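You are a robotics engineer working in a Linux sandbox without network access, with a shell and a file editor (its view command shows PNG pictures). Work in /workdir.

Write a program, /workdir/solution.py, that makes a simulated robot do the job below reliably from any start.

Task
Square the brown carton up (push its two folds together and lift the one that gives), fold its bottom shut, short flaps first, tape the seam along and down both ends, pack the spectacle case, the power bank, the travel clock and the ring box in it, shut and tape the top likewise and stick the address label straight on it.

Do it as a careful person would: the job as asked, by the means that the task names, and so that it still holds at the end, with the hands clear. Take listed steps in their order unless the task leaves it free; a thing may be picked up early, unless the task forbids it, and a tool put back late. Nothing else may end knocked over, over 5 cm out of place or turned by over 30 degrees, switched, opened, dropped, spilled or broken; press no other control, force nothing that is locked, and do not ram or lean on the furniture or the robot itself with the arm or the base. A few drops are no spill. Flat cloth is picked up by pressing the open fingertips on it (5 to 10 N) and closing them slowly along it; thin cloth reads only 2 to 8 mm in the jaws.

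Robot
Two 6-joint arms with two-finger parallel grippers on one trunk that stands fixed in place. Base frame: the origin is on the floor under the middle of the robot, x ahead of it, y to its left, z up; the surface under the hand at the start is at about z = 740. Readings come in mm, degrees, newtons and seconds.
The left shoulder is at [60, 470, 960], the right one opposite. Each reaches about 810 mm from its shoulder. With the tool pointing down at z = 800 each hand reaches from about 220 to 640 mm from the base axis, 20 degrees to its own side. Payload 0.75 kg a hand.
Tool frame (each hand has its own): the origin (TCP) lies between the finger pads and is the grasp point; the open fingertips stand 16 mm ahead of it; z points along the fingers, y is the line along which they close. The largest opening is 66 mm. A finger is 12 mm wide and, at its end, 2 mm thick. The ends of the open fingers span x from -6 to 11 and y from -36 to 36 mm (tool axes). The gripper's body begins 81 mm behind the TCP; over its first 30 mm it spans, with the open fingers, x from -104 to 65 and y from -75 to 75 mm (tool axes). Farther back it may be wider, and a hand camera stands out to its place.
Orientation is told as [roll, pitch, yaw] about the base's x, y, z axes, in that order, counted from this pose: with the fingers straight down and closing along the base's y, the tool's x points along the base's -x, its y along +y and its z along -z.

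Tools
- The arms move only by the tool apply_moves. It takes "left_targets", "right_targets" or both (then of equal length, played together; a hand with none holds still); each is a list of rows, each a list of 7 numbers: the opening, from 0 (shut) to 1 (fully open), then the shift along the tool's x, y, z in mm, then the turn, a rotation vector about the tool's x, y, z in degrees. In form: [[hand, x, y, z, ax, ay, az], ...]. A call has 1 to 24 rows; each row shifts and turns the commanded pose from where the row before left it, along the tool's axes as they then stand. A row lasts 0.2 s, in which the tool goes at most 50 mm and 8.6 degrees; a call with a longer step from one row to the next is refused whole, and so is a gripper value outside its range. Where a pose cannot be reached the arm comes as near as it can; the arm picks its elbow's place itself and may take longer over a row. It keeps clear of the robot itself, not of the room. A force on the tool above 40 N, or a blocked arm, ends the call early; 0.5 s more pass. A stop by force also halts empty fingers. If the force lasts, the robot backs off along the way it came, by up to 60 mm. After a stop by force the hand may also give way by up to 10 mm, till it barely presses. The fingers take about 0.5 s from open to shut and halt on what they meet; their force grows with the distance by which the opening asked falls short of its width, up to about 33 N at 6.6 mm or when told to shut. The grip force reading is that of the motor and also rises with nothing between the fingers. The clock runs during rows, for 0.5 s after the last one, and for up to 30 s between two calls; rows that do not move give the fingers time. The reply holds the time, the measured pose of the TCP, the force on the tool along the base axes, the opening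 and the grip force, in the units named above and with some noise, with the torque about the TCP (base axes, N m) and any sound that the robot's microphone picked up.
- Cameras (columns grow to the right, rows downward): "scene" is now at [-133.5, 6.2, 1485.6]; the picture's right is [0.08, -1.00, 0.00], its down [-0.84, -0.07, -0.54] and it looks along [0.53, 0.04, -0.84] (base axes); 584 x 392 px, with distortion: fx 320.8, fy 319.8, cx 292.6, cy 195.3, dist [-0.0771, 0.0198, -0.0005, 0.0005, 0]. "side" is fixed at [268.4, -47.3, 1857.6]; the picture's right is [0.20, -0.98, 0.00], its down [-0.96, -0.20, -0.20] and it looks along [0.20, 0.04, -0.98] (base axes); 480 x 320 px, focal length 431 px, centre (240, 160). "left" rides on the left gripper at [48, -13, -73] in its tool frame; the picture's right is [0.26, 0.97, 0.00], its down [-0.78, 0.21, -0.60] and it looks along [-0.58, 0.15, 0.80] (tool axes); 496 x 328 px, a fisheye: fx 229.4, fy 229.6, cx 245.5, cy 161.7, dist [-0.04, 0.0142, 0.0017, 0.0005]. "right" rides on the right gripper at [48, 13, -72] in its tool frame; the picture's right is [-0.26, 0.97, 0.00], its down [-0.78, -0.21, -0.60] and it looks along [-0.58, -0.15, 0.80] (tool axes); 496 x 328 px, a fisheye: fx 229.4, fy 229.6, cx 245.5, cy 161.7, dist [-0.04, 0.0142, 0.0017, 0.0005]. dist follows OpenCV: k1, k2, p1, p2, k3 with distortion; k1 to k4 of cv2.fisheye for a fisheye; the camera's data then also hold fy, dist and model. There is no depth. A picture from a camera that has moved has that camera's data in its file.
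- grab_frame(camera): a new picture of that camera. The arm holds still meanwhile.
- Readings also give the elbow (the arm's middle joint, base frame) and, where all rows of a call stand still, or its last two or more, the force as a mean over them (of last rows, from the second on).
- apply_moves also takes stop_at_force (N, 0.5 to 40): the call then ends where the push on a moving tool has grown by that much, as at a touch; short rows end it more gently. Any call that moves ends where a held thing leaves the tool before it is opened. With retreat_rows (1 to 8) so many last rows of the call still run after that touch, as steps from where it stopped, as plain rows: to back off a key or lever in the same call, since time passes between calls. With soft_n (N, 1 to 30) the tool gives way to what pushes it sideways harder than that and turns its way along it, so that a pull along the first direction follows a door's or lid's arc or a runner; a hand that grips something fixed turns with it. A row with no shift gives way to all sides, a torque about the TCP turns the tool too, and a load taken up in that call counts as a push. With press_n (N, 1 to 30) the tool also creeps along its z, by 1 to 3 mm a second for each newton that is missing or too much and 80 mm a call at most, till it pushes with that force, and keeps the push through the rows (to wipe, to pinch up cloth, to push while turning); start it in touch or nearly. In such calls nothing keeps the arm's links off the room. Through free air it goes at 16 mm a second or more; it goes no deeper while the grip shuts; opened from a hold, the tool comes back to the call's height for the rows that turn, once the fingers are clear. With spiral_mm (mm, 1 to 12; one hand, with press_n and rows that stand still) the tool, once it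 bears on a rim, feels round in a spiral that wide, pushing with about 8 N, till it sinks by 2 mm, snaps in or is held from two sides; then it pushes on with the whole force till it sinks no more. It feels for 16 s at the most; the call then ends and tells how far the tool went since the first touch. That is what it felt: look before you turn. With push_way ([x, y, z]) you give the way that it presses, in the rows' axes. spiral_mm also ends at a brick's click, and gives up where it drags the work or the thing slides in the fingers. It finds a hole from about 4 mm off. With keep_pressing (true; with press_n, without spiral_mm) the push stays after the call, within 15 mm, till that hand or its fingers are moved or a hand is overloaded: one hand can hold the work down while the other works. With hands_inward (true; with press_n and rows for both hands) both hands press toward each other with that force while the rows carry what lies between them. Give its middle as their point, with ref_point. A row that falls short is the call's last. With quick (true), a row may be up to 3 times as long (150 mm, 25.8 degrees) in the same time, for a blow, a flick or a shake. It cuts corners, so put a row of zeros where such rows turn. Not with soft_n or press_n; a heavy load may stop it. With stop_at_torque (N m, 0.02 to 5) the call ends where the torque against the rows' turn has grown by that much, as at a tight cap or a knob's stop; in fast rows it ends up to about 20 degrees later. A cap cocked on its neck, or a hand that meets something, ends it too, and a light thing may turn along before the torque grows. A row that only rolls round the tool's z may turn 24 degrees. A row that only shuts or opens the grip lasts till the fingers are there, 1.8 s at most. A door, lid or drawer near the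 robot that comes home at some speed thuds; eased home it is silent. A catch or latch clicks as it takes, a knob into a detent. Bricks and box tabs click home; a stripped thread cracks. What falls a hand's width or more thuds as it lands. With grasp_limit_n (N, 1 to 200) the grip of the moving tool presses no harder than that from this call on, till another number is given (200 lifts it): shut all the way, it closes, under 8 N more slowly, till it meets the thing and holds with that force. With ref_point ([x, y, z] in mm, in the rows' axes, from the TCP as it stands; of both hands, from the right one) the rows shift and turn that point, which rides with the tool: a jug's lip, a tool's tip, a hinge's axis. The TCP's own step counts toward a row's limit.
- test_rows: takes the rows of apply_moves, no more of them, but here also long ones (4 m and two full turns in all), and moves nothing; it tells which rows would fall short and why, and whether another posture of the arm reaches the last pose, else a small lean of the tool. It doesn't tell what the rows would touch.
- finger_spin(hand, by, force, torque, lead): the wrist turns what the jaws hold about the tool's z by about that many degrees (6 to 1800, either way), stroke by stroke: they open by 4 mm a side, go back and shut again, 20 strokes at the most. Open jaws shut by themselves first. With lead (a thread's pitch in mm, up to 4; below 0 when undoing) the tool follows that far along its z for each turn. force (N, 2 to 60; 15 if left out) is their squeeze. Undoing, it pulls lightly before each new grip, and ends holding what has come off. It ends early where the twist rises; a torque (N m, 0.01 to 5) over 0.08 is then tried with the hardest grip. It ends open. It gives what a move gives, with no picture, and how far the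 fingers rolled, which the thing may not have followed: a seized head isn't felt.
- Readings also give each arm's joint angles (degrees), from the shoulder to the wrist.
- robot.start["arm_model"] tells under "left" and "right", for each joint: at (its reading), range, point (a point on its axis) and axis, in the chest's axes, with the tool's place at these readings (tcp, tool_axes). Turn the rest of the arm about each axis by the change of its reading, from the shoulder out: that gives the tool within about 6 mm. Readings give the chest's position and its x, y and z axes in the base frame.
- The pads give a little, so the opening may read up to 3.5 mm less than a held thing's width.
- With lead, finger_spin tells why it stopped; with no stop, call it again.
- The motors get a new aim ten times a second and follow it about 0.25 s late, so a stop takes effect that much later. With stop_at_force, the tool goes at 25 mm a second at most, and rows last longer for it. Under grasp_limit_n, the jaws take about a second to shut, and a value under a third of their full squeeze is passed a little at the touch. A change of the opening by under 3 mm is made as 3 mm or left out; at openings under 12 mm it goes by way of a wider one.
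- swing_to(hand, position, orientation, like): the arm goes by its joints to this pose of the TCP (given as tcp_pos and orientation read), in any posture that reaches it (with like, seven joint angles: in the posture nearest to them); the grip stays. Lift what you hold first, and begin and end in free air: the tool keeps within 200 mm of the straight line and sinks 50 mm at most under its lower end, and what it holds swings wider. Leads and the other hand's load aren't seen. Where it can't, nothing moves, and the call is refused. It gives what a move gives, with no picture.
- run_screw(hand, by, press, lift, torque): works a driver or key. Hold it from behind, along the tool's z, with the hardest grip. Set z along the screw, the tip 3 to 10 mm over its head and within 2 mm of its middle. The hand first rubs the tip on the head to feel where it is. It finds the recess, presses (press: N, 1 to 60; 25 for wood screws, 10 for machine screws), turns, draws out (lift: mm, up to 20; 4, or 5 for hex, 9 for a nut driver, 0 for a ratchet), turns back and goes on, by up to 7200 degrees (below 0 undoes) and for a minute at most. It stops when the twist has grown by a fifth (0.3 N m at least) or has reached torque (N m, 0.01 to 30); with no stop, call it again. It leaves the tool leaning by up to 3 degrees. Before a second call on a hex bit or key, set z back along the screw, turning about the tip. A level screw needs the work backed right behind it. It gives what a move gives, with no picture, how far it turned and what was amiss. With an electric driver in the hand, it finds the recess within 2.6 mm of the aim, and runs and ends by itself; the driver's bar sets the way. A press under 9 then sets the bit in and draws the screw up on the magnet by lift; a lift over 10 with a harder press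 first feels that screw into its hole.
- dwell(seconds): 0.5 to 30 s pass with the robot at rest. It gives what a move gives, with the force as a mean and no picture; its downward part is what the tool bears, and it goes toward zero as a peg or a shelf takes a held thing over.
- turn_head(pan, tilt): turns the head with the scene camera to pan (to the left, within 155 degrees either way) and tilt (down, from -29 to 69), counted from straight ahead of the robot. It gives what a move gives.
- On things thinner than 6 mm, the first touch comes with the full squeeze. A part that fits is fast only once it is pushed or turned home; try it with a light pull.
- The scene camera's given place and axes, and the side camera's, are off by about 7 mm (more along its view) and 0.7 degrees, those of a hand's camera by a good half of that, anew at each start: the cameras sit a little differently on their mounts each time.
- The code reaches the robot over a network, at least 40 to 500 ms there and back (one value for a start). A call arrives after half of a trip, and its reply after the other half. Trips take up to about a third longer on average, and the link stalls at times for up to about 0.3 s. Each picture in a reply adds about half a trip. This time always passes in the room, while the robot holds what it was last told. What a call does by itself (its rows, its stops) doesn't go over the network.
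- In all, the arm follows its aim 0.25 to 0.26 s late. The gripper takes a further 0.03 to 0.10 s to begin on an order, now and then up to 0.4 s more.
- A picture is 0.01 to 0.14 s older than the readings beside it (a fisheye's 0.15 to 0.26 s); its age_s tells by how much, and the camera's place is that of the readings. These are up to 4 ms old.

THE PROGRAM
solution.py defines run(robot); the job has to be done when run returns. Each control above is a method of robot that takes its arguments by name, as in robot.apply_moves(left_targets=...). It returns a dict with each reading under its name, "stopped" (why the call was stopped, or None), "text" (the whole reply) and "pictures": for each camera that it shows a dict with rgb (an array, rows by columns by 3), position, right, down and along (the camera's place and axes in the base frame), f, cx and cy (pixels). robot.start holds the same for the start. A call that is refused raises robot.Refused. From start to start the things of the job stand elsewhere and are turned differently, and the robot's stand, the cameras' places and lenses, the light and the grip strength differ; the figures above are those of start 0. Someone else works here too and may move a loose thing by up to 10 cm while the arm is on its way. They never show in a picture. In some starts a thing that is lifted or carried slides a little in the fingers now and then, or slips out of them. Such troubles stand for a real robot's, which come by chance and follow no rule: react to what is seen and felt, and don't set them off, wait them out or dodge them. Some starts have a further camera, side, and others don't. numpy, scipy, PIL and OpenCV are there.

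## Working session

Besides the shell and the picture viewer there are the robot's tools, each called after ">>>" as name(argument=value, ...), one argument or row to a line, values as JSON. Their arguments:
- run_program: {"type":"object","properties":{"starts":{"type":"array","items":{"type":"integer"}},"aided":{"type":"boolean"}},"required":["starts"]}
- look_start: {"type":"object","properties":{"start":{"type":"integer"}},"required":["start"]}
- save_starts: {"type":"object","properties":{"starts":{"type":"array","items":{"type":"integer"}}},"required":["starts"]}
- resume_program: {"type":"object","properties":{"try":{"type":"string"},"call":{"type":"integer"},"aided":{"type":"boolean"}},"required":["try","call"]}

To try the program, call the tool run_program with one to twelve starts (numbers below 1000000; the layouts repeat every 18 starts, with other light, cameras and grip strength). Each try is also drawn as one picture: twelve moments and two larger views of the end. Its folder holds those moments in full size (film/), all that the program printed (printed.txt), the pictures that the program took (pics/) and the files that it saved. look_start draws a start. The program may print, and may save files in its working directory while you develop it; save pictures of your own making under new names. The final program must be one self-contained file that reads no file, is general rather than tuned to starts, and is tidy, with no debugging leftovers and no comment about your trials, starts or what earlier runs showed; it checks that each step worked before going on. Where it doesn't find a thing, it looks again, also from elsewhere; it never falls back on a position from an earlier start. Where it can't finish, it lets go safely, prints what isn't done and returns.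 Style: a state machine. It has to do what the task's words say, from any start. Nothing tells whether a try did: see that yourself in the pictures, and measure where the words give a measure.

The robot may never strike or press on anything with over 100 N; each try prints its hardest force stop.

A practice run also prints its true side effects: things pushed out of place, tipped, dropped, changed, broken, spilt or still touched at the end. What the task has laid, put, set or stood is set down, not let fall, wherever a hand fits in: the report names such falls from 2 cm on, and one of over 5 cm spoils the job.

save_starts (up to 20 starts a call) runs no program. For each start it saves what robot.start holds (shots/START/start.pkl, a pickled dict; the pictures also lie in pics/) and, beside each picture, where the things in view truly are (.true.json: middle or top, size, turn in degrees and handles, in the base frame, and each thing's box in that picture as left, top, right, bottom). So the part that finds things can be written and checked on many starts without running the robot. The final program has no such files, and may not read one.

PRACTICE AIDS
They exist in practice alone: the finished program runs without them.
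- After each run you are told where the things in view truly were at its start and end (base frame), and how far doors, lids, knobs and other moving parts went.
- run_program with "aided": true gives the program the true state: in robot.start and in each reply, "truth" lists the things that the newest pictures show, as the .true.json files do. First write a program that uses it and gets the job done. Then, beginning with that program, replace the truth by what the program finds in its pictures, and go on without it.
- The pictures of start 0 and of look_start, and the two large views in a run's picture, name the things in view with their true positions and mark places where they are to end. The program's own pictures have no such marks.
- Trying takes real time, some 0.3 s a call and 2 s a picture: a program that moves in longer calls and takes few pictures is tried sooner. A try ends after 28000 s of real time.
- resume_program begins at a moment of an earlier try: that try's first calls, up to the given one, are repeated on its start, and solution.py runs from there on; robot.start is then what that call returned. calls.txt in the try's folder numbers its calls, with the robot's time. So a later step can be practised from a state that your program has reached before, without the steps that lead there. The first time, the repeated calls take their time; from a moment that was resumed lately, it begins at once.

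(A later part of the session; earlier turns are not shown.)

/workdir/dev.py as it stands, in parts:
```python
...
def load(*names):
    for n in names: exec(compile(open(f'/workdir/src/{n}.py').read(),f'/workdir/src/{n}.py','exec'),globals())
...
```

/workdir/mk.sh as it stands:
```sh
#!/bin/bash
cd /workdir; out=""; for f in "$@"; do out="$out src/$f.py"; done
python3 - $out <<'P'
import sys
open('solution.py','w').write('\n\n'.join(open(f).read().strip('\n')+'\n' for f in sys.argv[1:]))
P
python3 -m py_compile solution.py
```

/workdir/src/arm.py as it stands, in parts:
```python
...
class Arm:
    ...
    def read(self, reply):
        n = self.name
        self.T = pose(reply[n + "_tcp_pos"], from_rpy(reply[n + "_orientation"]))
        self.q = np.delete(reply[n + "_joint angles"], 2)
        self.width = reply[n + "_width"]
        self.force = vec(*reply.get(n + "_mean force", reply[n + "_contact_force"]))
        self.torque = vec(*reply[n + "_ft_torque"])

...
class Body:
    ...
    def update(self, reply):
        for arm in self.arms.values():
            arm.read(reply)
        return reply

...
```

View /workdir/v/m.png

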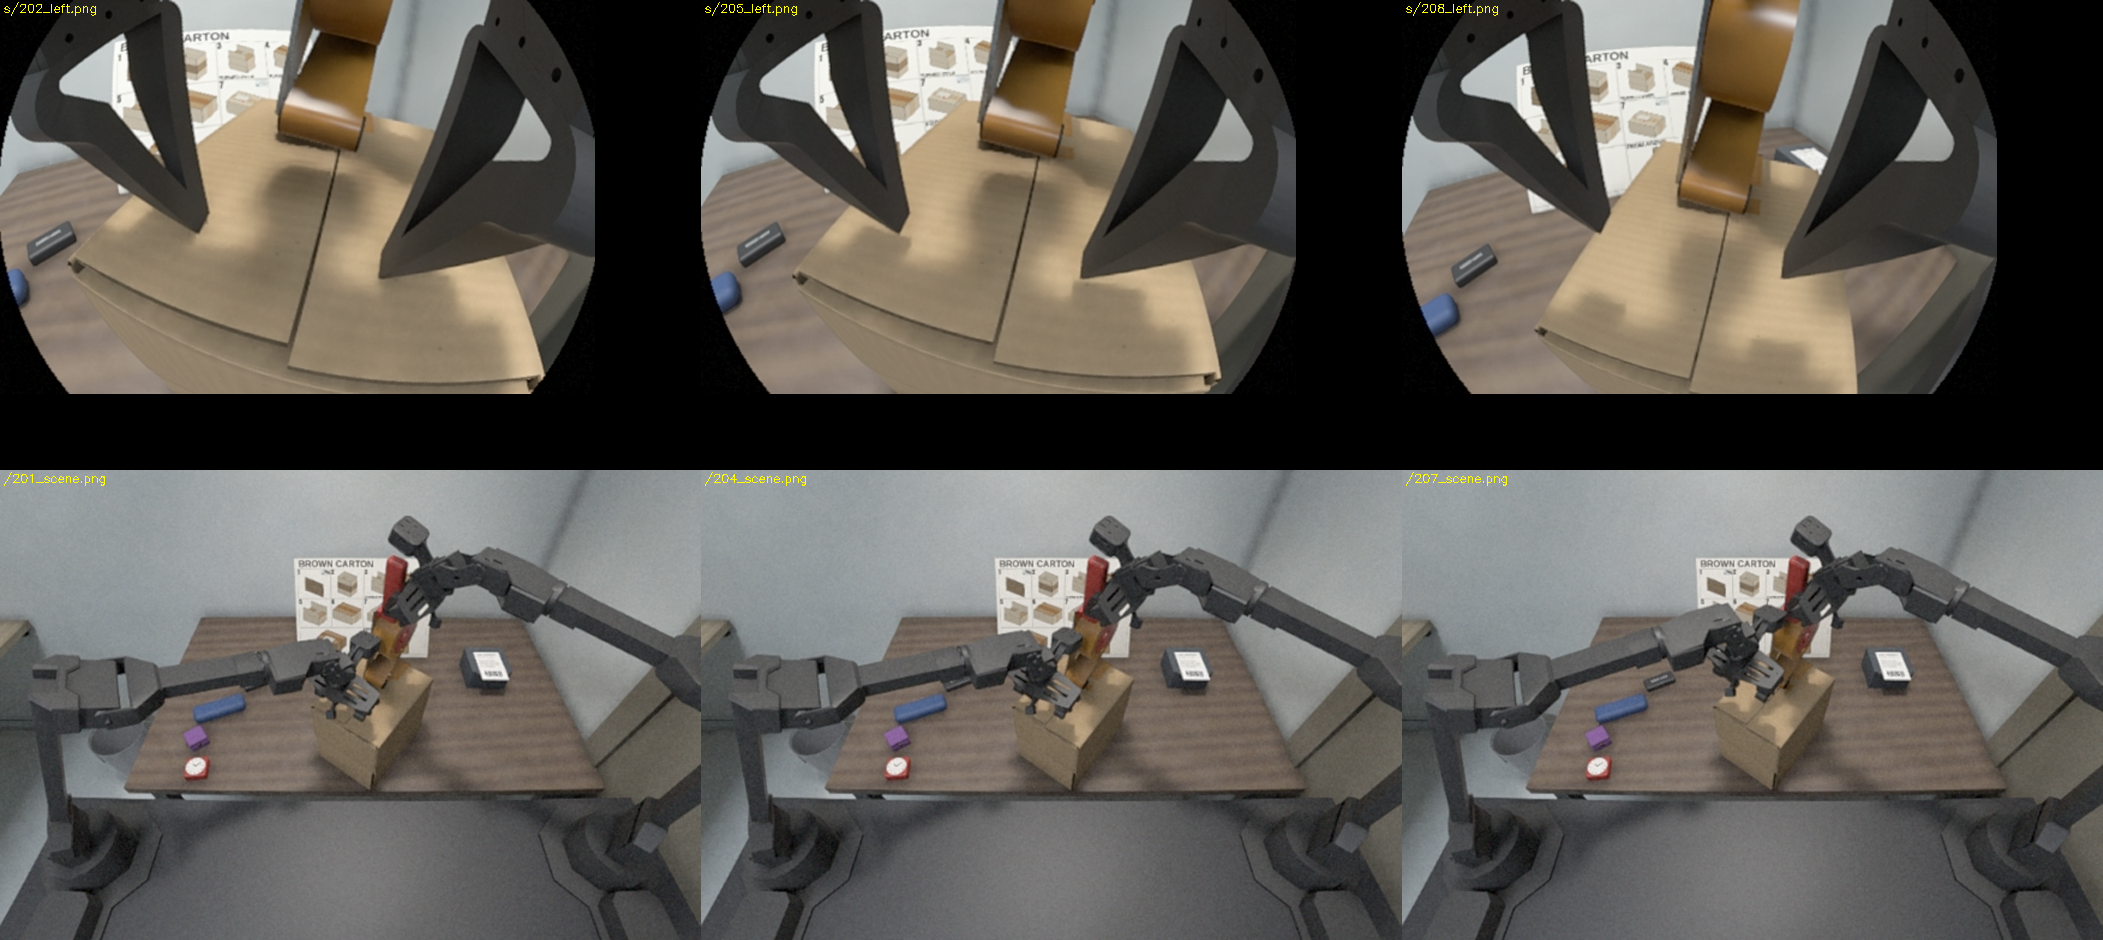

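```bash
cd /workdir && ls src runs | head -120
```

```text
runs:
002_start1
003_start1
004_start1
004_start10
004_start7
005_start1
006_start1
007_start1
008_start1
009_start10
010_start10
011_start10
012_start10
013_start10
014_start10
015_start10
016_start10
017_start10
018_start10
019_start10
020_start10
021_start10
022_start10
023_start10
024_start10
025_start10
026_start10
027_start10
028_start10
029_start10
030_start10
031_start10
032_start10
033_start10
034_start10
035_start10
036_start10
037_start10
038_start10
039_start10
040_start10
041_start10
042_start10
043_start10
044_start10
045_start10
046_start10
047_start10
048_start10
049_start10
050_start10
051_start10

src:
arm.py
cam.py
dbg.py
e1.py
e10.py
e11.py
e12.py
e13.py
e14.py
e15.py
e16.py
e17.py
e18.py
e19.py
e2.py
e20.py
e21.py
e22.py
e23.py
e3.py
e4.py
e5.py
e6.py
e7.py
e8.py
e9.py
kin.py
steps.py
```

```bash
cd /workdir && cat src/dbg.py && cat src/steps.py && cat src/e23.py
```

```text
import pickle, glob, os, json
np.set_printoptions(precision=1, suppress=True, linewidth=200)
class Spy:
    def __init__(s, robot):
        s.r = robot; s.start = robot.start; s.Refused = robot.Refused; s.n = 0; s.t = robot.start['t']
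        s.truth = robot.start.get('truth'); s.log = []; s.pics = []
    def __getattr__(s, k):
        f = getattr(s.r, k)
        def g(**a):
            r = f(**a); s.n += 1; s.t = r.get('t', s.t); s.truth = r.get('truth', s.truth); s.last = r
            for line in r['text'].split('\n'):
                if any(w in line.split(':')[0] for w in ('sound', 'hear', 'micro', 'note')): print('   !!', s.n, line)
            if k == 'grab_frame': s.pics.append((s.n, a['camera'], r['pictures'][a['camera']], s.truth))
            return r
        return g
def T_(spy, name):
    for t in spy.truth or []:
        if t['name'] == name or t['name'] == 'brown carton ' + name: return t
def tell(b, label='', pics=()):
    spy = b.robot
    for c in pics: b.look(c)
    s = ''
    for t in spy.truth or []:
        n = t['name'].replace('brown carton', '').strip()
        if 'now' in t: s += ' %s=%g' % (''.join(w[0] for w in n.split()) if not n.startswith('back') else 'k' + ''.join(w[0] for w in n.split()[1:]), t['now'])
    c = T_(spy, 'inside'); d = T_(spy, 'brown carton')
    print('#%d t%.0f %s' % (spy.n, spy.t, label), *['| %s %s lag%s F%s w%.0f' % (a.name[0], a.T[:3, 3].round(), a.lag().round(), a.force.round(), a.width) for a in b.arms.values()])
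    if pics: print('     ', s, 'in', c and (c['top'], c['yaw']), 'fw', d and (d['centre'], d['yaw'], d['tilt']))
def save(b, name, **extra):
    spy = b.robot
    b.update(spy.dwell(seconds=0.5))
    pickle.dump(dict(t=spy.t, n=spy.n, arms={n:{k:v for k,v in a.__dict__.items() if k not in('kin','cargo')} for n,a in b.arms.items()}, extra=extra, name=name, tcp=spy.last['right_tcp_pos']), open('ck_%s_%d.pkl' % (name, spy.n), 'wb'))
    print('== checkpoint', name, 'call', spy.n)
def begin(robot):
    spy = Spy(robot); b = Body(spy)
    if spy.t > 0:
        for f in sorted(glob.glob('/workdir/runs/*/ck_*.pkl'), reverse=True):
            try: c = pickle.load(open(f, 'rb'))
            except Exception: continue
            if abs(c['t'] - spy.t) < 1.3 and np.linalg.norm(np.subtract(c['tcp'], robot.start['right_tcp_pos'])) < 1.5:
                [a.__dict__.update(c['arms'][n]) for n,a in b.arms.items()]; spy.n = c['n']; b.update(robot.start)
                print('resumed', f); return b, c['name'], c['extra']
        print('NO CHECKPOINT at', spy.t)
    return b, None, {}
def tip(p, z, y, ahead=16):
    R = aim(z, y); return pose(np.asarray(p, float) - ahead * R[:, 2], R)
def dirn(az, el):
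    az, el = math.radians(az), math.radians(el); return vec(math.cos(az) * math.cos(el), math.sin(az) * math.cos(el), -math.sin(el))

def campose(h,p,at,right):
    s=SIDE[h]
    C=np.column_stack([[.26*s,.97,0],[-.78,.21*s,-.6],[-.58,.15*s,.8]]);C=aim(C[:,2],C[:,1])
    z=unit(np.array(at,float)-p);x=unit(np.array(right,float)-z*np.dot(right,z));R=np.column_stack([x,np.cross(z,x),z])@C.T
    return pose(np.array(p)-R@vec(48,-13*s,-72),R)
def at(p,z,y,local):
    R=aim(z,y); return pose(np.asarray(p,float)-R@vec(*local),R)
def walls(b):
    d={t['name'][13:]:t for t in b.robot.truth if t['name'].startswith('brown')};c=T_(b.robot,'brown carton')
    print('      ',' '.join('%s=%g'%(k,t['now']) for k,t in d.items() if 'wall' in k),c and (c['centre'],c['yaw'],c['tilt']))

def gunpose(p,a,h): a=unit(a);h=unit(h);return pose(p,np.column_stack([a,np.cross(h,a),h]))
def gun_at(p,m,lean):
    l=math.radians(lean);T=gunpose((0,0,0),-Z*math.cos(l)-m*math.sin(l),-np.cross(m,Z))
    T[:3,3]=p-T[:3,:3]@vec(242,-31,0);return T
def gun(b,s=''):
    g=T_(b.robot,'red tape gun');R=b.right
    print('#%d'%b.robot.n,s,g and (g['centre'],g['yaw'],g['tilt'],g['handles']),'lag',R.lag().round(),'F',R.force.round(),'w',R.width,[t for t in b.robot.truth if 'tape' in t['name'] and 'gun' not in t['name']] or '')

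def parts(b,s=''):
    d={t['name'][13:]:t for t in b.robot.truth if t['name'].startswith('brown')};c=T_(b.robot,'brown carton')
    ab=lambda k:''.join(w[0] if w!='back' else 'k' for w in k.split())
    print('#%d'%b.robot.n,s,' '.join('%s=%g'%(ab(k),t['now']) for k,t in sorted(d.items()) if 'now' in t and abs(t['now'])>2),'|',*['%s%s'%(ab(k),np.array(t['centre']).astype(int)) for k,t in sorted(d.items()) if k in('left wall','right wall')],c and (c['centre'],c['yaw'],c['tilt']),*['| %s lag%s F%s'%(a.name[0],a.lag().round(),a.force.round()) for a in b.arms.values()])
def where(b):
    l,r=T_(b.robot,'left wall'),T_(b.robot,'right wall')
    if not(l and r):
        c=T_(b.robot,'inside');return vec(*c['top'][:2],876),wrap(c['yaw']-45,180)+45 if 0 else (c['yaw']%180)
    v=np.subtract(l['centre'],r['centre'])
    return np.add(l['centre'],r['centre'])/2,math.degrees(math.atan2(v[1],v[0]))
def fl(b,s,end='bottom'):
    b.look('scene');c,az=where(b);print('#%d t%.0f'%(b.robot.n,b.robot.t),s,[(T_(b.robot,n+' %s flap'%end) or {}).get('now') for n in('left','right','front','back')],c[:2],round(az),*['%s F%s'%(a.lag().round(),a.force.round()) for a in b.arms.values()])
GRIP=pose((45,0,0),aim((1,0,-1),(0,-1,0)))
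def frame(b,H=926.5):
    b.look('scene');c,az=where(b);B=pose((c[0],c[1],H),rot(Z,az%180))
    b.obstacles['carton']=(shifted(B,-50*Z),vec(124,89,136));return B
def pinch(K,s,z,w=0,back=0,end=-1,f=1):
    R=aim(z,f*Y);return K@pose(vec(end*95,s*122,w)-(16+back)*R[:,2],R)
def carry(b,frames,zs,w=0,end=-1,f=1):
    L,R=b.left,b.right;arms=((L,1,zs[0]),(R,-1,zs[1]))
    P={a.name:[pinch(frames[0],s,z,w,75,end,f)]+[pinch(K,s,z,w,0,end,f) for K in frames]+[pinch(frames[-1],s,z,w,50,end,f)] for a,s,z in arms}
    b.obstacles['carton']=(frames[0],vec(136,124,89));b.travel(grip=1,settle=2,**P)
    b.move(**{n:p[1] for n,p in P.items()},speed=60,settle=2)
    b.move(**{n:p[1] for n,p in P.items()},grip=0,rest=5)
    assert min(L.width,R.width)>.5
    b.move(**{n:p[2:-1] for n,p in P.items()},speed=60,turn=20,rest=2)
    b.move(**{n:p[-2] for n,p in P.items()},grip=.6,rest=4)
    b.move(**{n:p[-1] for n,p in P.items()},speed=60)
def shortfold(B,s,a,r=50):
    sn,cs=sincos(a)
    z=unit(vec(-s*math.tan(math.radians(np.interp(a,(120,165),(14,-3)))),-math.tan(math.radians(30)),-1))
    p=vec(s*(122-r*sn+4*cs),-45,-3+r*cs+4*sn)
    Rm=aim(z,X)
    if Rm[1,0]<0: Rm=aim(z,-X)
    return B@pose(p-16*z,Rm)
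def fold_short(b,B,deep,end='bottom'):
    L,R=b.left,b.right
    arc=lambda a0,a1:{a.name:[shortfold(B,s,x) for x in np.linspace(a0,a1,8)] for a,s in((L,1),(R,-1))}
    out={a.name:[shifted(shortfold(B,s,-10),B[:3,0]*s*15+15*Z),shifted(shortfold(B,s,-10),B[:3,0]*s*15)] for a,s in((L,1),(R,-1))}
    b.travel(grip=0,settle=2,**{n:out[n]+arc(0,deep)[n] for n in out})
    b.move(**out,settle=2)
    a0=-10
    for a1,F in((2,0),(50,3),(100,6),(deep,8)):
        sn,cs=sincos((a0+a1)/2)
        for a,s in((L,1),(R,-1)): a.push=B[:3,:3]@vec(-s*cs,0,-sn)*F
        b.move(**arc(a0,a1),speed=60,rest=1);a0=a1
    fl(b,'short at',end);sn,cs=sincos(deep)
    for a,s in((L,1),(R,-1)): a.push=B[:3,:3]@vec(-s*cs,0,-sn)*12
    b.move(**{a.name:a.goal for a in(L,R)},rest=4);fl(b,'short push',end)
    b.robot.dwell(seconds=15)
    L.push=R.push=np.zeros(3)
    b.move(**arc(deep,40),speed=60,rest=2)
    b.move(**{n:p[0] for n,p in out.items()});fl(b,'short done',end)
def longfold(B,s,a,x=20,r=65):
    sn,cs=sincos(a)
    z=unit(vec(-.7,.7,-1) if s<0 else vec(0,-.84,-1))
    p=vec(x,s*(87-r*sn+4*cs),r*cs+4*sn)
    return B@pose(p-16*z,aim(z,np.cross(Z,z)))
def fold_long(b,B,end='bottom'):
    L,R=b.left,b.right;arms=((L,-1),(R,1))
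    arc=lambda a0,a1:{a.name:[longfold(B,s,x) for x in np.linspace(a0,a1,8)] for a,s in arms}
    out={a.name:[shifted(longfold(B,s,-10),B[:3,1]*s*20+30*Z),shifted(longfold(B,s,-10),B[:3,1]*s*20)] for a,s in arms}
    b.travel(grip=0,**{n:out[n]+arc(0,90)[n] for n in out})
    b.move(**out,grip=0,settle=2)
    a0=-10
    for a1,F in((2,0),(25,5),(50,7),(70,8),(90,12)):
        sn,cs=sincos((a0+a1)/2 if a1<90 else 90)
        for a,s in arms: a.push=B[:3,:3]@vec(0,-s*cs,-sn)*F
        b.move(**arc(a0,a1),speed=40,rest=2);fl(b,'long %d'%a1,end);a0=a1
    b.robot.dwell(seconds=10)
    for a,s in arms: a.push=np.zeros(3)
    b.move(**{a.name:arc(90,35)[a.name]+[shifted(longfold(B,s,35),30*Z+B[:3,1]*s*50)] for a,s in arms},speed=50);fl(b,'long done',end)
def hold(B,x,h,t=20):
    sn,cs=sincos(t);z=vec(-sn,0,-cs)
    return B@pose(vec(x,0,h)-16*z,aim(z,-Y))
def hold_and_gun(b,B,G,end='bottom'):
    L,R=b.left,b.right
    b.travel(right=[shifted(G@GRIP,100*Z),G@GRIP],left=[hold(B,75,85),hold(B,75,0)],grip=1,settle=2)
    b.move(left=hold(B,75,-12),speed=40,rest=2);fl(b,'hold',end)
    b.move(right=G@GRIP,speed=50,settle=2)
    b.jaws('right',0,5);R.push=vec(0,0,4)
    b.move(right=shifted(G@GRIP,40*Z),speed=30,rest=3)
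    b.move(right=shifted(G@GRIP,200*Z),speed=50,rest=3)
CARGO=apply(inv(GRIP),[(255,-31,0),(242,-44,30),(242,-44,-30),(127,82,25),(127,82,-25),(127,-28,25),(127,-28,-25),(-64,0,0)])
def run(robot):
    b,ck,ex=begin(robot);L,R=b.left,b.right;assert ck
    B=ex['B'];B=pose((396.5,-53,926.5),rot(Z,144))
    P=lambda x,z,lean=0:B@gun_at(vec(x,11,z),X,lean)@GRIP
    def go(*steps):
        for x,z,l in steps:
            b.move(right=P(x,z,l),speed=30,turn=15,rest=2);b.look('scene');g=T_(b.robot,'red tape gun');c,az=where(b)
            print('#%d'%b.robot.n,(x,z,l),'w%.1f'%R.width,'lag',(B[:3,:3].T@R.lag()).round(),g and (apply(inv(B),g['centre']).round(),g['tilt']),c[:2],round(az))
    go((-140,-55,0),(-112,-55,0),(-112,-10,0),(-112,8,2),(-108,12,4),(-90,-1,8),(-30,-1,8));b.look('left')
    z=unit(vec(-.3,.2,-1));side=B@pose(vec(10,-48,-14)-16*z,aim(z,-X if 0 else X))
    away=B@pose(vec(40,-150,70)-16*z,aim(z,-Y))
    b.move(left=[hold(B,85,50),away]);b.look('left')
    go((30,-1,8),(105,-1,10),(108,14,10),(108,14,65));b.look('left')
    print([(T_(b.robot,n+' bottom flap') or {}).get('now') for n in('left','right','front','back')])
    b.travel(left=[shifted(side,60*Z),side]);b.look('left')
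    b.move(left=side,speed=40,rest=2);b.look('left');fl(b,'rehold')
    save(b,'edge',B=B)
    go((108,4,65),(124,4,65),(136,0,65),(136,-12,65),(122,-20,65),(120,-40,65),(120,-65,65));b.look('left')
    save(b,'down',B=B)
    go((120,-65,50),(120,-65,40),(120,-65,30),(120,-65,20),(150,-65,20),(180,-40,20))
```

```bash
cd /workdir && cat src/kin.py src/cam.py src/arm.py
```

```text
import math
import re
import cv2
import numpy as np
from scipy.optimize import least_squares
from scipy.spatial.transform import Rotation

X, Y, Z = np.eye(3)
DOWN = np.diag([-1.0, 1.0, -1.0])
SIDE = {"left": 1.0, "right": -1.0}


def vec(*v):
    return np.array(v, float)


def unit(v):
    return np.asarray(v, float) / max(np.linalg.norm(v), 1e-12)


def rot(axis, degrees):
    return cv2.Rodrigues(unit(axis) * math.radians(degrees))[0]


def rotvec(R):
    return np.degrees(Rotation.from_matrix(R).as_rotvec())


def from_rotvec(v):
    return cv2.Rodrigues(np.radians(np.asarray(v, float)))[0]


def pose(p, R=None):
    T = np.eye(4)
    T[:3, 3] = p
    if R is not None:
        T[:3, :3] = R
    return T


def inv(T):
    return pose(-T[:3, :3].T @ T[:3, 3], T[:3, :3].T)


def apply(T, p):
    return np.asarray(p, float) @ T[:3, :3].T + T[:3, 3]


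def from_rpy(rpy):
    return rot(Z, rpy[2]) @ rot(Y, rpy[1]) @ rot(X, rpy[0]) @ DOWN


def to_rpy(R):
    return Rotation.from_matrix(R @ DOWN.T).as_euler("xyz", degrees=True)


def aim(z, y):
    """Tool axes with the fingers along z, closing as nearly along y as can be."""
    z = unit(z)
    y = unit(np.asarray(y, float) - z * np.dot(y, z))
    return np.column_stack([np.cross(y, z), y, z])


def blend(A, B, s):
    R = A[:3, :3] @ from_rotvec(s * rotvec(A[:3, :3].T @ B[:3, :3]))
    return pose(A[:3, 3] + s * (B[:3, 3] - A[:3, 3]), R)


def distance(A, B):
    """Millimetres between two poses, a degree counting as four."""
    return max(np.linalg.norm(A[:3, 3] - B[:3, 3]), 4 * np.linalg.norm(rotvec(A[:3, :3].T @ B[:3, :3])))


def sincos(degrees):
    return math.sin(math.radians(degrees)), math.cos(math.radians(degrees))


def shifted(T, by):
    return pose(T[:3, 3] + by, T[:3, :3])


def wrap(a, period=360.0):
    return (a + period / 2) % period - period / 2


UPPER, FORE, HAND = vec(59.55, 0, 300.0), 300.0, 199.8
LOW = vec(-175, -104, 2, -175, -105, -175)
HIGH = vec(175, 70, 178, 175, 126, 175)
FLANGE = np.column_stack([-Z, Y, X])


class Kinematics:
    """One arm; joints are waist, shoulder, elbow, forearm roll, wrist pitch, wrist roll."""

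    def __init__(self, name):
        self.shoulder = vec(60, 470 * SIDE[name], 960)
        s = -SIDE[name]
        self.sign = vec(s, 1, 1, s, 1, s)

    def chain(self, q):
        a = np.asarray(q) * self.sign
        R1 = rot(Z, a[0])
        R2 = R1 @ rot(Y, a[1])
        R3 = R2 @ rot(Y, a[2] - 90)
        R4 = R3 @ rot(X, a[3])
        R5 = R4 @ rot(Y, a[4])
        R6 = R5 @ rot(X, a[5])
        elbow = self.shoulder + R2 @ UPPER
        wrist = elbow + FORE * R3[:, 0]
        points = [self.shoulder, self.shoulder, elbow, wrist, wrist, wrist]
        axes = np.array([Z, R1[:, 1], R1[:, 1], R3[:, 0], R4[:, 1], R5[:, 0]]) * self.sign[:, None]
        return pose(wrist + HAND * R6[:, 0], R6 @ FLANGE), points, axes

    def fk(self, q):
        return self.chain(q)[0]

    def jacobian(self, q):
        T, points, axes = self.chain(q)
        return np.vstack([np.cross(axes, T[:3, 3] - np.array(points)).T, axes.T])

    def ik(self, T, near):
        """The elbow-up joints nearest to near, and by how many mm the wrist is out of reach."""
        w = T[:3, 3] - HAND * T[:3, 2] - self.shoulder
        a0 = math.degrees(math.atan2(w[1], w[0]))
        r, L = math.hypot(w[0], w[1]), np.linalg.norm(UPPER)
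        d = math.hypot(r, w[2])
        short = max(0.0, d - (L + FORE - 3))
        d -= short
        lift = math.atan2(w[2], r) + math.acos(np.clip((L * L + d * d - FORE ** 2) / (2 * L * d), -1, 1))
        inner = math.acos(np.clip((L * L + FORE ** 2 - d * d) / (2 * L * FORE), -1, 1))
        lean = math.degrees(math.atan2(UPPER[0], UPPER[2]))
        a1 = 90 - math.degrees(lift) - lean
        a2 = 180 - math.degrees(inner) + lean
        M = (rot(Z, a0) @ rot(Y, a1 + a2 - 90)).T @ T[:3, :3] @ FLANGE.T
        a4 = math.degrees(math.acos(np.clip(M[0, 0], -1, 1)))
        a3 = math.degrees(math.atan2(M[1, 0], -M[2, 0]))
        a5 = math.degrees(math.atan2(M[0, 1], M[0, 2]))
        options = [vec(a0, a1, a2, a3, a4, a5), vec(a0, a1, a2, a3 + 180, -a4, a5 + 180)]
        options = [near + wrap(o * self.sign - near) for o in options]
        return min(options, key=lambda o: np.abs(o - near).sum()), short

    def lifted(self, q, up, back):
        """These joints with the wrist raised and drawn toward the shoulder."""
        T, joints, _ = self.chain(q)
        out = unit((joints[3] - self.shoulder) * vec(1, 1, 0))
        raised = self.ik(shifted(T, up * Z - back * out), q)[0]
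        return np.r_[raised[:2], max(raised[2], 30), q[3:]]

    def room(self, q, T):
        """How far, in degrees or mm, these joints are from a limit, full stretch or a straight wrist."""
        reach = np.linalg.norm(UPPER) + FORE - np.linalg.norm(T[:3, 3] - HAND * T[:3, 2] - self.shoulder)
        return min(reach, abs(q[4]), *(q - LOW), *(HIGH - q))

    def follow(self, q, path):
        """The least room on the way through these poses, starting from the joints q."""
        least = self.room(q, path[0])
        for A, B in zip(path, path[1:]):
            for T in (blend(A, B, s) for s in np.linspace(0, 1, 2 + int(distance(A, B) / 30))[1:]):
                q = self.ik(T, q)[0]
                least = min(least, self.room(q, T))
        return least

    def plan(self, path, near=None):
        """The joints to begin a path with, the wrist bent whichever way suits it, and their least room."""
        q = wrap(self.ik(path[0], vec(0, 0, 90, 0, 90, 0))[0])
        options = [(o, self.follow(o, path)) for o in (q, wrap(vec(*q[:3], q[3] + 180, -q[4], q[5] + 180)))]
        return max(options, key=lambda o: min(o[1], 12) - (0 if near is None else np.abs(o[0] - near).sum() / 100)
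                   + o[1] / 1000)

    def solve(self, T):
        return self.plan([T])
class Picture:
    """A camera picture with its lens and its place in the base frame."""

    def __init__(self, data):
        self.rgb = np.asarray(data["rgb"])
        axes = np.column_stack([data["right"], data["down"], data["along"]])
        u, _, v = np.linalg.svd(axes)
        self.T = pose(data["position"], u @ v)
        self.focal = vec(data["f"], data.get("fy", data["f"]))
        self.centre = vec(data["cx"], data["cy"])
        self.dist = np.asarray(data.get("dist", np.zeros(5)), float)
        self.fisheye = data.get("model") == "fisheye"
        self.size = vec(self.rgb.shape[1], self.rgb.shape[0])

    def project(self, points, T=None):
        c = apply(inv(self.T if T is None else T), np.atleast_2d(points))
        k = self.dist
        if self.fisheye:
            r = np.maximum(np.hypot(c[..., 0], c[..., 1]), 1e-9)
            t = np.minimum(np.arctan2(r, c[..., 2]), 1.8)
            t2 = t * t
            xy = c[..., :2] * (t * (1 + t2 * (k[0] + t2 * (k[1] + t2 * (k[2] + t2 * k[3])))) / r)[..., None]
        else:
            x, y = np.moveaxis(np.clip(c[..., :2] / np.maximum(c[..., 2:], 1e-3), -3, 3), -1, 0)
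            r2 = x * x + y * y
            g = 1 + r2 * (k[0] + r2 * (k[1] + r2 * k[4]))
            xy = np.stack([x * g + 2 * k[2] * x * y + k[3] * (r2 + 2 * x * x),
                           y * g + k[2] * (r2 + 2 * y * y) + 2 * k[3] * x * y], -1)
        return xy * self.focal + self.centre

    def rays(self, pixels):
        xy = ((np.atleast_2d(pixels) - self.centre) / self.focal).astype(float)
        if self.fisheye:
            d = np.maximum(np.linalg.norm(xy, axis=1), 1e-9)
            t, k = d.copy(), self.dist
            for _ in range(8):
                t2 = t * t
                t = d / (1 + t2 * (k[0] + t2 * (k[1] + t2 * (k[2] + t2 * k[3]))))
            c = np.column_stack([xy * (np.sin(t) / d)[:, None], np.cos(t)])
        else:
            xy = cv2.undistortPoints(xy[:, None], np.eye(3), self.dist)[:, 0]
            c = np.column_stack([xy, np.ones(len(xy))])
            c /= np.linalg.norm(c, axis=1)[:, None]
        return c @ self.T[:3, :3].T

    def on_level(self, pixels, z):
        d = self.rays(pixels)
        return self.T[:3, 3] + d * ((z - self.T[2, 3]) / np.minimum(d[:, 2], -1e-3))[:, None]
PLAY = vec(0.17, 0.95, 0.42, 0.24, 0.25, 0.25)
STIFFNESS = vec(150, 400, 400, 70, 70, 20)
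OPENING = 66.0
TICK = 0.2
PARK = vec(5, -8, 92)
HAND_POINTS = np.array([(x, y * side, z) for side in (-1, 1) for x, y, z in (
    (0, 35, 16), (-28, 55, -50), (26, 55, -50), (-25, 75, -81), (25, 75, -81), (-25, 75, -105), (25, 75, -105),
    (65, 25, -73), (65, 25, -95), (-104, 25, -95), (-104, 25, -145), (-28, 28, -200), (28, 28, -200))], float)


class Failed(Exception):
    """A step did not work out."""


class Arm:
    """Tracks one arm's command and leads each joint by its friction band."""

    def __init__(self, name, reply):
        self.name = name
        self.kin = Kinematics(name)
        self.read(reply)
        self.grip = round(self.width / OPENING, 2)
        self.trim = np.zeros(6)
        self.cargo = np.zeros((0, 3))
        self.anchor()

    def read(self, reply):
        n = self.name
        self.T = pose(reply[n + "_tcp_pos"], from_rpy(reply[n + "_orientation"]))
        self.q = np.delete(reply[n + "_joint angles"], 2)
        self.width = reply[n + "_width"]
        self.force = vec(*reply.get(n + "_mean force", reply[n + "_contact_force"]))
        self.torque = vec(*reply[n + "_ft_torque"])

    def anchor(self, T=None):
        self.goal = (self.T if T is None else T).copy()
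        self.q_goal = self.kin.ik(self.goal, self.q)[0]
        self.lead = np.zeros(6)
        self.push, self.load = np.zeros(3), np.zeros(3)
        self.command = self.kin.fk(self.q_goal)

    def lag(self):
        return self.goal[:3, 3] - self.T[:3, 3]

    def row(self, goal, grip):
        if goal.ndim == 1:
            q, short, goal = goal, 0, self.kin.fk(goal)
        else:
            q, short = self.kin.ik(goal, self.q_goal)
        if (short > 1 or (q < LOW).any() or (q > HIGH).any()) and not self.__dict__.get('warned'): print('LIMIT', self.name, q, round(short))
        self.warned = short > 1 or (q < LOW).any() or (q > HIGH).any()
        self.lead = np.clip(self.lead + 6 * (q - self.q_goal), -PLAY, PLAY)
        change = self.push - self.load
        self.load = self.load + change * min(1.0, 5.0 / max(np.linalg.norm(change), 1e-9))
        bend = np.degrees(self.kin.jacobian(q)[:3].T @ self.load / 1000 / STIFFNESS)
        self.goal, self.q_goal, self.grip = goal, q, grip
        target = self.kin.fk(q + self.lead + self.trim + bend)
        step = inv(self.command) @ target
        shift, turn = step[:3, 3], rotvec(step[:3, :3])
        scale = min(1.0, 49.5 / max(np.linalg.norm(shift), 1e-9), 8.5 / max(np.linalg.norm(turn), 1e-9))
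        self.command = self.command @ pose(shift * scale, from_rotvec(turn * scale))
        return [float(v) for v in (grip, *(shift * scale), *(turn * scale))]

    def correct(self):
        error = self.q_goal - self.kin.ik(self.T, self.q)[0]
        lead = np.where(np.abs(error) > 0.08, PLAY * np.sign(error), self.lead)
        self.trim += np.clip(0.8 * error * (lead * self.lead > 0.5 * PLAY ** 2), -1.5, 1.5)
        self.lead = lead


class Body:
    """Both arms and the cameras."""

    def __init__(self, robot):
        self.robot = robot
        self.arms = {name: Arm(name, robot.start) for name in SIDE}
        self.left, self.right = self.arms["left"], self.arms["right"]
        self.obstacles = {"deck": (pose((0, 0, 800)), vec(180, 700, 33))}

    def update(self, reply):
        for arm in self.arms.values():
            arm.read(reply)
        return reply

    def look(self, camera):
        return Picture(self.robot.grab_frame(camera=camera)["pictures"][camera])

    def play(self, steps, **options):
        """Runs lists of (pose, grip) for one arm or both; False where a stop ended them."""
        count = max(len(s) for s in steps.values())
        for first in range(0, count, 24):
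            rows = {name + "_targets": [self.arms[name].row(*s[min(i, len(s) - 1)])
                                        for i in range(first, min(count, first + 24))]
                    for name, s in steps.items()}
            reply = self.update(self.robot.apply_moves(**rows, **options))
            if reply["stopped"]:
                print("stopped:", reply["stopped"])
                for arm in self.arms.values():
                    arm.anchor()
                if not options:
                    raise Failed("an arm was stopped")
                return False
        return True

    def move(self, speed=120.0, turn=30.0, rest=1, grip=None, settle=0, **paths):
        """Moves the named arms together through their poses."""
        options = {k: paths.pop(k) for k in list(paths) if k not in SIDE}
        paths = {n: [self.arms[n].goal] + (list(p) if isinstance(p, list) else [p]) for n, p in paths.items()}
        legs = max(len(p) for p in paths.values())
        paths = {n: p + p[-1:] * (legs - len(p)) for n, p in paths.items()}
        times = [0.0]
        for i in range(1, legs):
            times.append(times[-1] + max(1e-3, *(max(
                np.linalg.norm(p[i][:3, 3] - p[i - 1][:3, 3]) / speed,
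                np.linalg.norm(rotvec(p[i - 1][:3, :3].T @ p[i][:3, :3])) / turn) for p in paths.values())))
        count = int(math.ceil(times[-1] / TICK))
        where = np.interp(np.arange(1, count + 1) / count * times[-1], times, np.arange(legs))
        steps = {}
        for n, p in paths.items():
            g = self.arms[n].grip if grip is None else grip
            poses = [blend(p[min(int(w), legs - 2)], p[min(int(w), legs - 2) + 1], w - min(int(w), legs - 2))
                     for w in where]
            steps[n] = [(T, g) for T in poses + poses[-1:] * rest]
        done = self.play(steps, **options)
        if done and settle:
            self.settle(*paths, within=settle)
        return done

    def travel(self, rate=50.0, grip=None, settle=0, **paths):
        """Takes the named arms to where their paths begin, in postures that suit the whole paths."""
        routes = {}
        for n, path in paths.items():
            arm = self.arms[n]
            end, room = arm.kin.plan(path if isinstance(path, list) else [path], arm.q_goal)
            if room < 4: print('ROOM', n, room, end)
            routes[n] = self.route(arm, end)
            arm.trim[:] = 0
        for leg in range(3):
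            for n, route in routes.items():
                if route[leg][4] * self.arms[n].q_goal[4] < 0:
                    self.swing(n, route[leg])
            self.joints({n: route[leg] for n, route in routes.items()}, rate, grip)
        if settle:
            self.settle(*paths, within=settle)

    def route(self, arm, end):
        """The shortest of some joint paths by two waypoints that keeps off the obstacles."""
        start, checked = arm.q_goal, {}
        tips = [(arm.kin.fk(q), self.clearance(arm, q)) for q in (start, end)]

        def waypoints(q):
            lifted = [arm.kin.lifted(q, up, back) for up in (50, 110, 200) for back in (0, 90)]
            return [q] + lifted + [np.r_[PARK, q[3:]]]

        def spare(a, b):
            key = a.tobytes() + b.tobytes()
            if key not in checked:
                stages = np.linspace(a, b, 2 + int(np.abs((a - b) * vec(3, 3, 2, 1, 1, 1)).max() / 8))
                checked[key] = min(self.clearance(arm, q) + 3 - min(
                    35, *(gap + 0.25 * distance(T, arm.kin.fk(q)) for T, gap in tips)) for q in stages)
            return checked[key]

        ways = [(a, b, end) for a in waypoints(start) for b in waypoints(end)]
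        ways = ways if start[4] * end[4] > 0 else [(w[0], w[1], end) for w in ways if (w[0][:3] == w[1][:3]).all()]
        ways.sort(key=lambda w: sum(np.abs((a - b) * vec(2, 2, 1.6, 1, 1, 1)).max() + 10 * (a != b).any()
                                    for a, b in zip((start,) + w, w)))
        for way in ways:
            if all(spare(a, b) >= 0 for a, b in ((start, way[0]), way[1:], way[:2])):
                return way
        way = max(ways, key=lambda w: min(spare(a, b) for a, b in zip((start,) + w, w)))
        print('TIGHT', arm.name, [round(spare(a, b)) for a, b in zip((start,) + way, way)])
        return way

    def clearance(self, arm, q):
        """The least distance from an arm with these joints to the things it has to keep off."""
        T, joints, _ = arm.kin.chain(q)
        forearm = np.linspace(joints[3], joints[2], 6) - 30 * Z
        points = np.vstack([apply(T, np.vstack([HAND_POINTS, arm.cargo])), forearm])
        gaps = [np.linalg.norm(np.maximum(np.abs((points - F[:3, 3]) @ F[:3, :3]) - half, 0), axis=1).min()
                for F, half in self.obstacles.values()]
        return min(gaps + [points[:, 2].min() - 740])

    def joints(self, ends, rate=50.0, grip=None):
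        sweep = max(np.abs((q - self.arms[n].q_goal) * vec(2, 2, 1.6, 1, 1, 1)).max() for n, q in ends.items())
        turn = max(np.abs(q - self.arms[n].q_goal).sum() for n, q in ends.items())
        if sweep < 1:
            return
        shares = np.linspace(0, 1, int(math.ceil(max(sweep * 1.3, turn * 0.9) / rate / TICK)) + 2)[1:]
        steps = {}
        for n, q in ends.items():
            arm = self.arms[n]
            stages = [arm.q_goal + s * (q - arm.q_goal) for s in shares]
            steps[n] = [(s, arm.grip if grip is None else grip) for s in stages + stages[-1:] * 2]
        self.play(steps)
        for n, q in ends.items():
            if np.abs(self.arms[n].q - q).max() > 6:
                print('POSTURE', n, self.arms[n].q, q)
                self.swing(n, q)

    def swing(self, name, q):
        arm = self.arms[name]
        T = arm.kin.fk(q)
        reply = self.update(self.robot.swing_to(hand=name, position=T[:3, 3].tolist(),
                                                orientation=to_rpy(T[:3, :3]).tolist(),
                                                like=np.insert(q, 2, 0).tolist()))
        if reply["stopped"] or np.abs(arm.q - q).max() > 6:
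            for each in self.arms.values():
                each.anchor()
            raise Failed("the %s arm did not reach its posture" % name)
        arm.anchor(T)

    def settle(self, *names, within=1.5):
        for _ in range(4):
            off = [self.arms[n] for n in names if np.linalg.norm(self.arms[n].lag()) > within]
            if not off:
                return
            for arm in off:
                arm.correct()
            self.play({arm.name: [(arm.goal, arm.grip)] * 2 for arm in off})

    def jaws(self, name, grip, rows=3, **options):
        self.play({name: [(self.arms[name].goal, grip)] * rows}, **options)
        return self.arms[name].width
```

```bash
cd /workdir && python3 - <<'E'
s=open('src/dbg.py').read()
old=s[s.index("    if spy.t > 0:"):s.index("    return b, None, {}")]
new='''    if spy.t > 0:
        best = None
        for f in sorted(glob.glob('/workdir/runs/*/ck_*.pkl'), reverse=True):
            try: c = pickle.load(open(f, 'rb'))
            except Exception: continue
            d = abs(c['t'] - spy.t) + np.linalg.norm(np.subtract(c['tcp'], robot.start['right_tcp_pos']))
            if d < 14 and (best is None or d < best[0] - .3): best = (d, f, c)
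        assert best, 'NO CHECKPOINT at %g' % spy.t
        d, f, c = best
        [a.__dict__.update(c['arms'][n]) for n,a in b.arms.items()]; spy.n = c['n']; b.update(robot.start)
        print('resumed', f, round(d, 1)); return b, c['name'], c['extra']
'''
open('src/dbg.py','w').write(s.replace(old,new))
E
./mk.sh kin cam arm dbg steps e23; tail -5 runs/050_start10/calls.txt; sed -n 150,158p runs/050_start10/calls.txt | cut -c1-150; cat runs/051_start10/printed.txt | head -20
```

```text
174 314.4 s grab_frame
175 316.3 s apply_moves
176 316.4 s grab_frame
177 316.6 s grab_frame
178 317.8 s dwell
150 289.4 s apply_moves
151 290.5 s apply_moves
152 291.5 s apply_moves
153 291.7 s grab_frame
154 292.9 s dwell
155 295.1 s apply_moves
156 295.3 s grab_frame
157 297.4 s apply_moves
158 297.6 s grab_frame
NO CHECKPOINT at 292.7
Traceback (most recent call last):
  File "solution.py", line 606, in run
    b,ck,ex=begin(robot);L,R=b.left,b.right;assert ck
                                                   ^^
AssertionError
```

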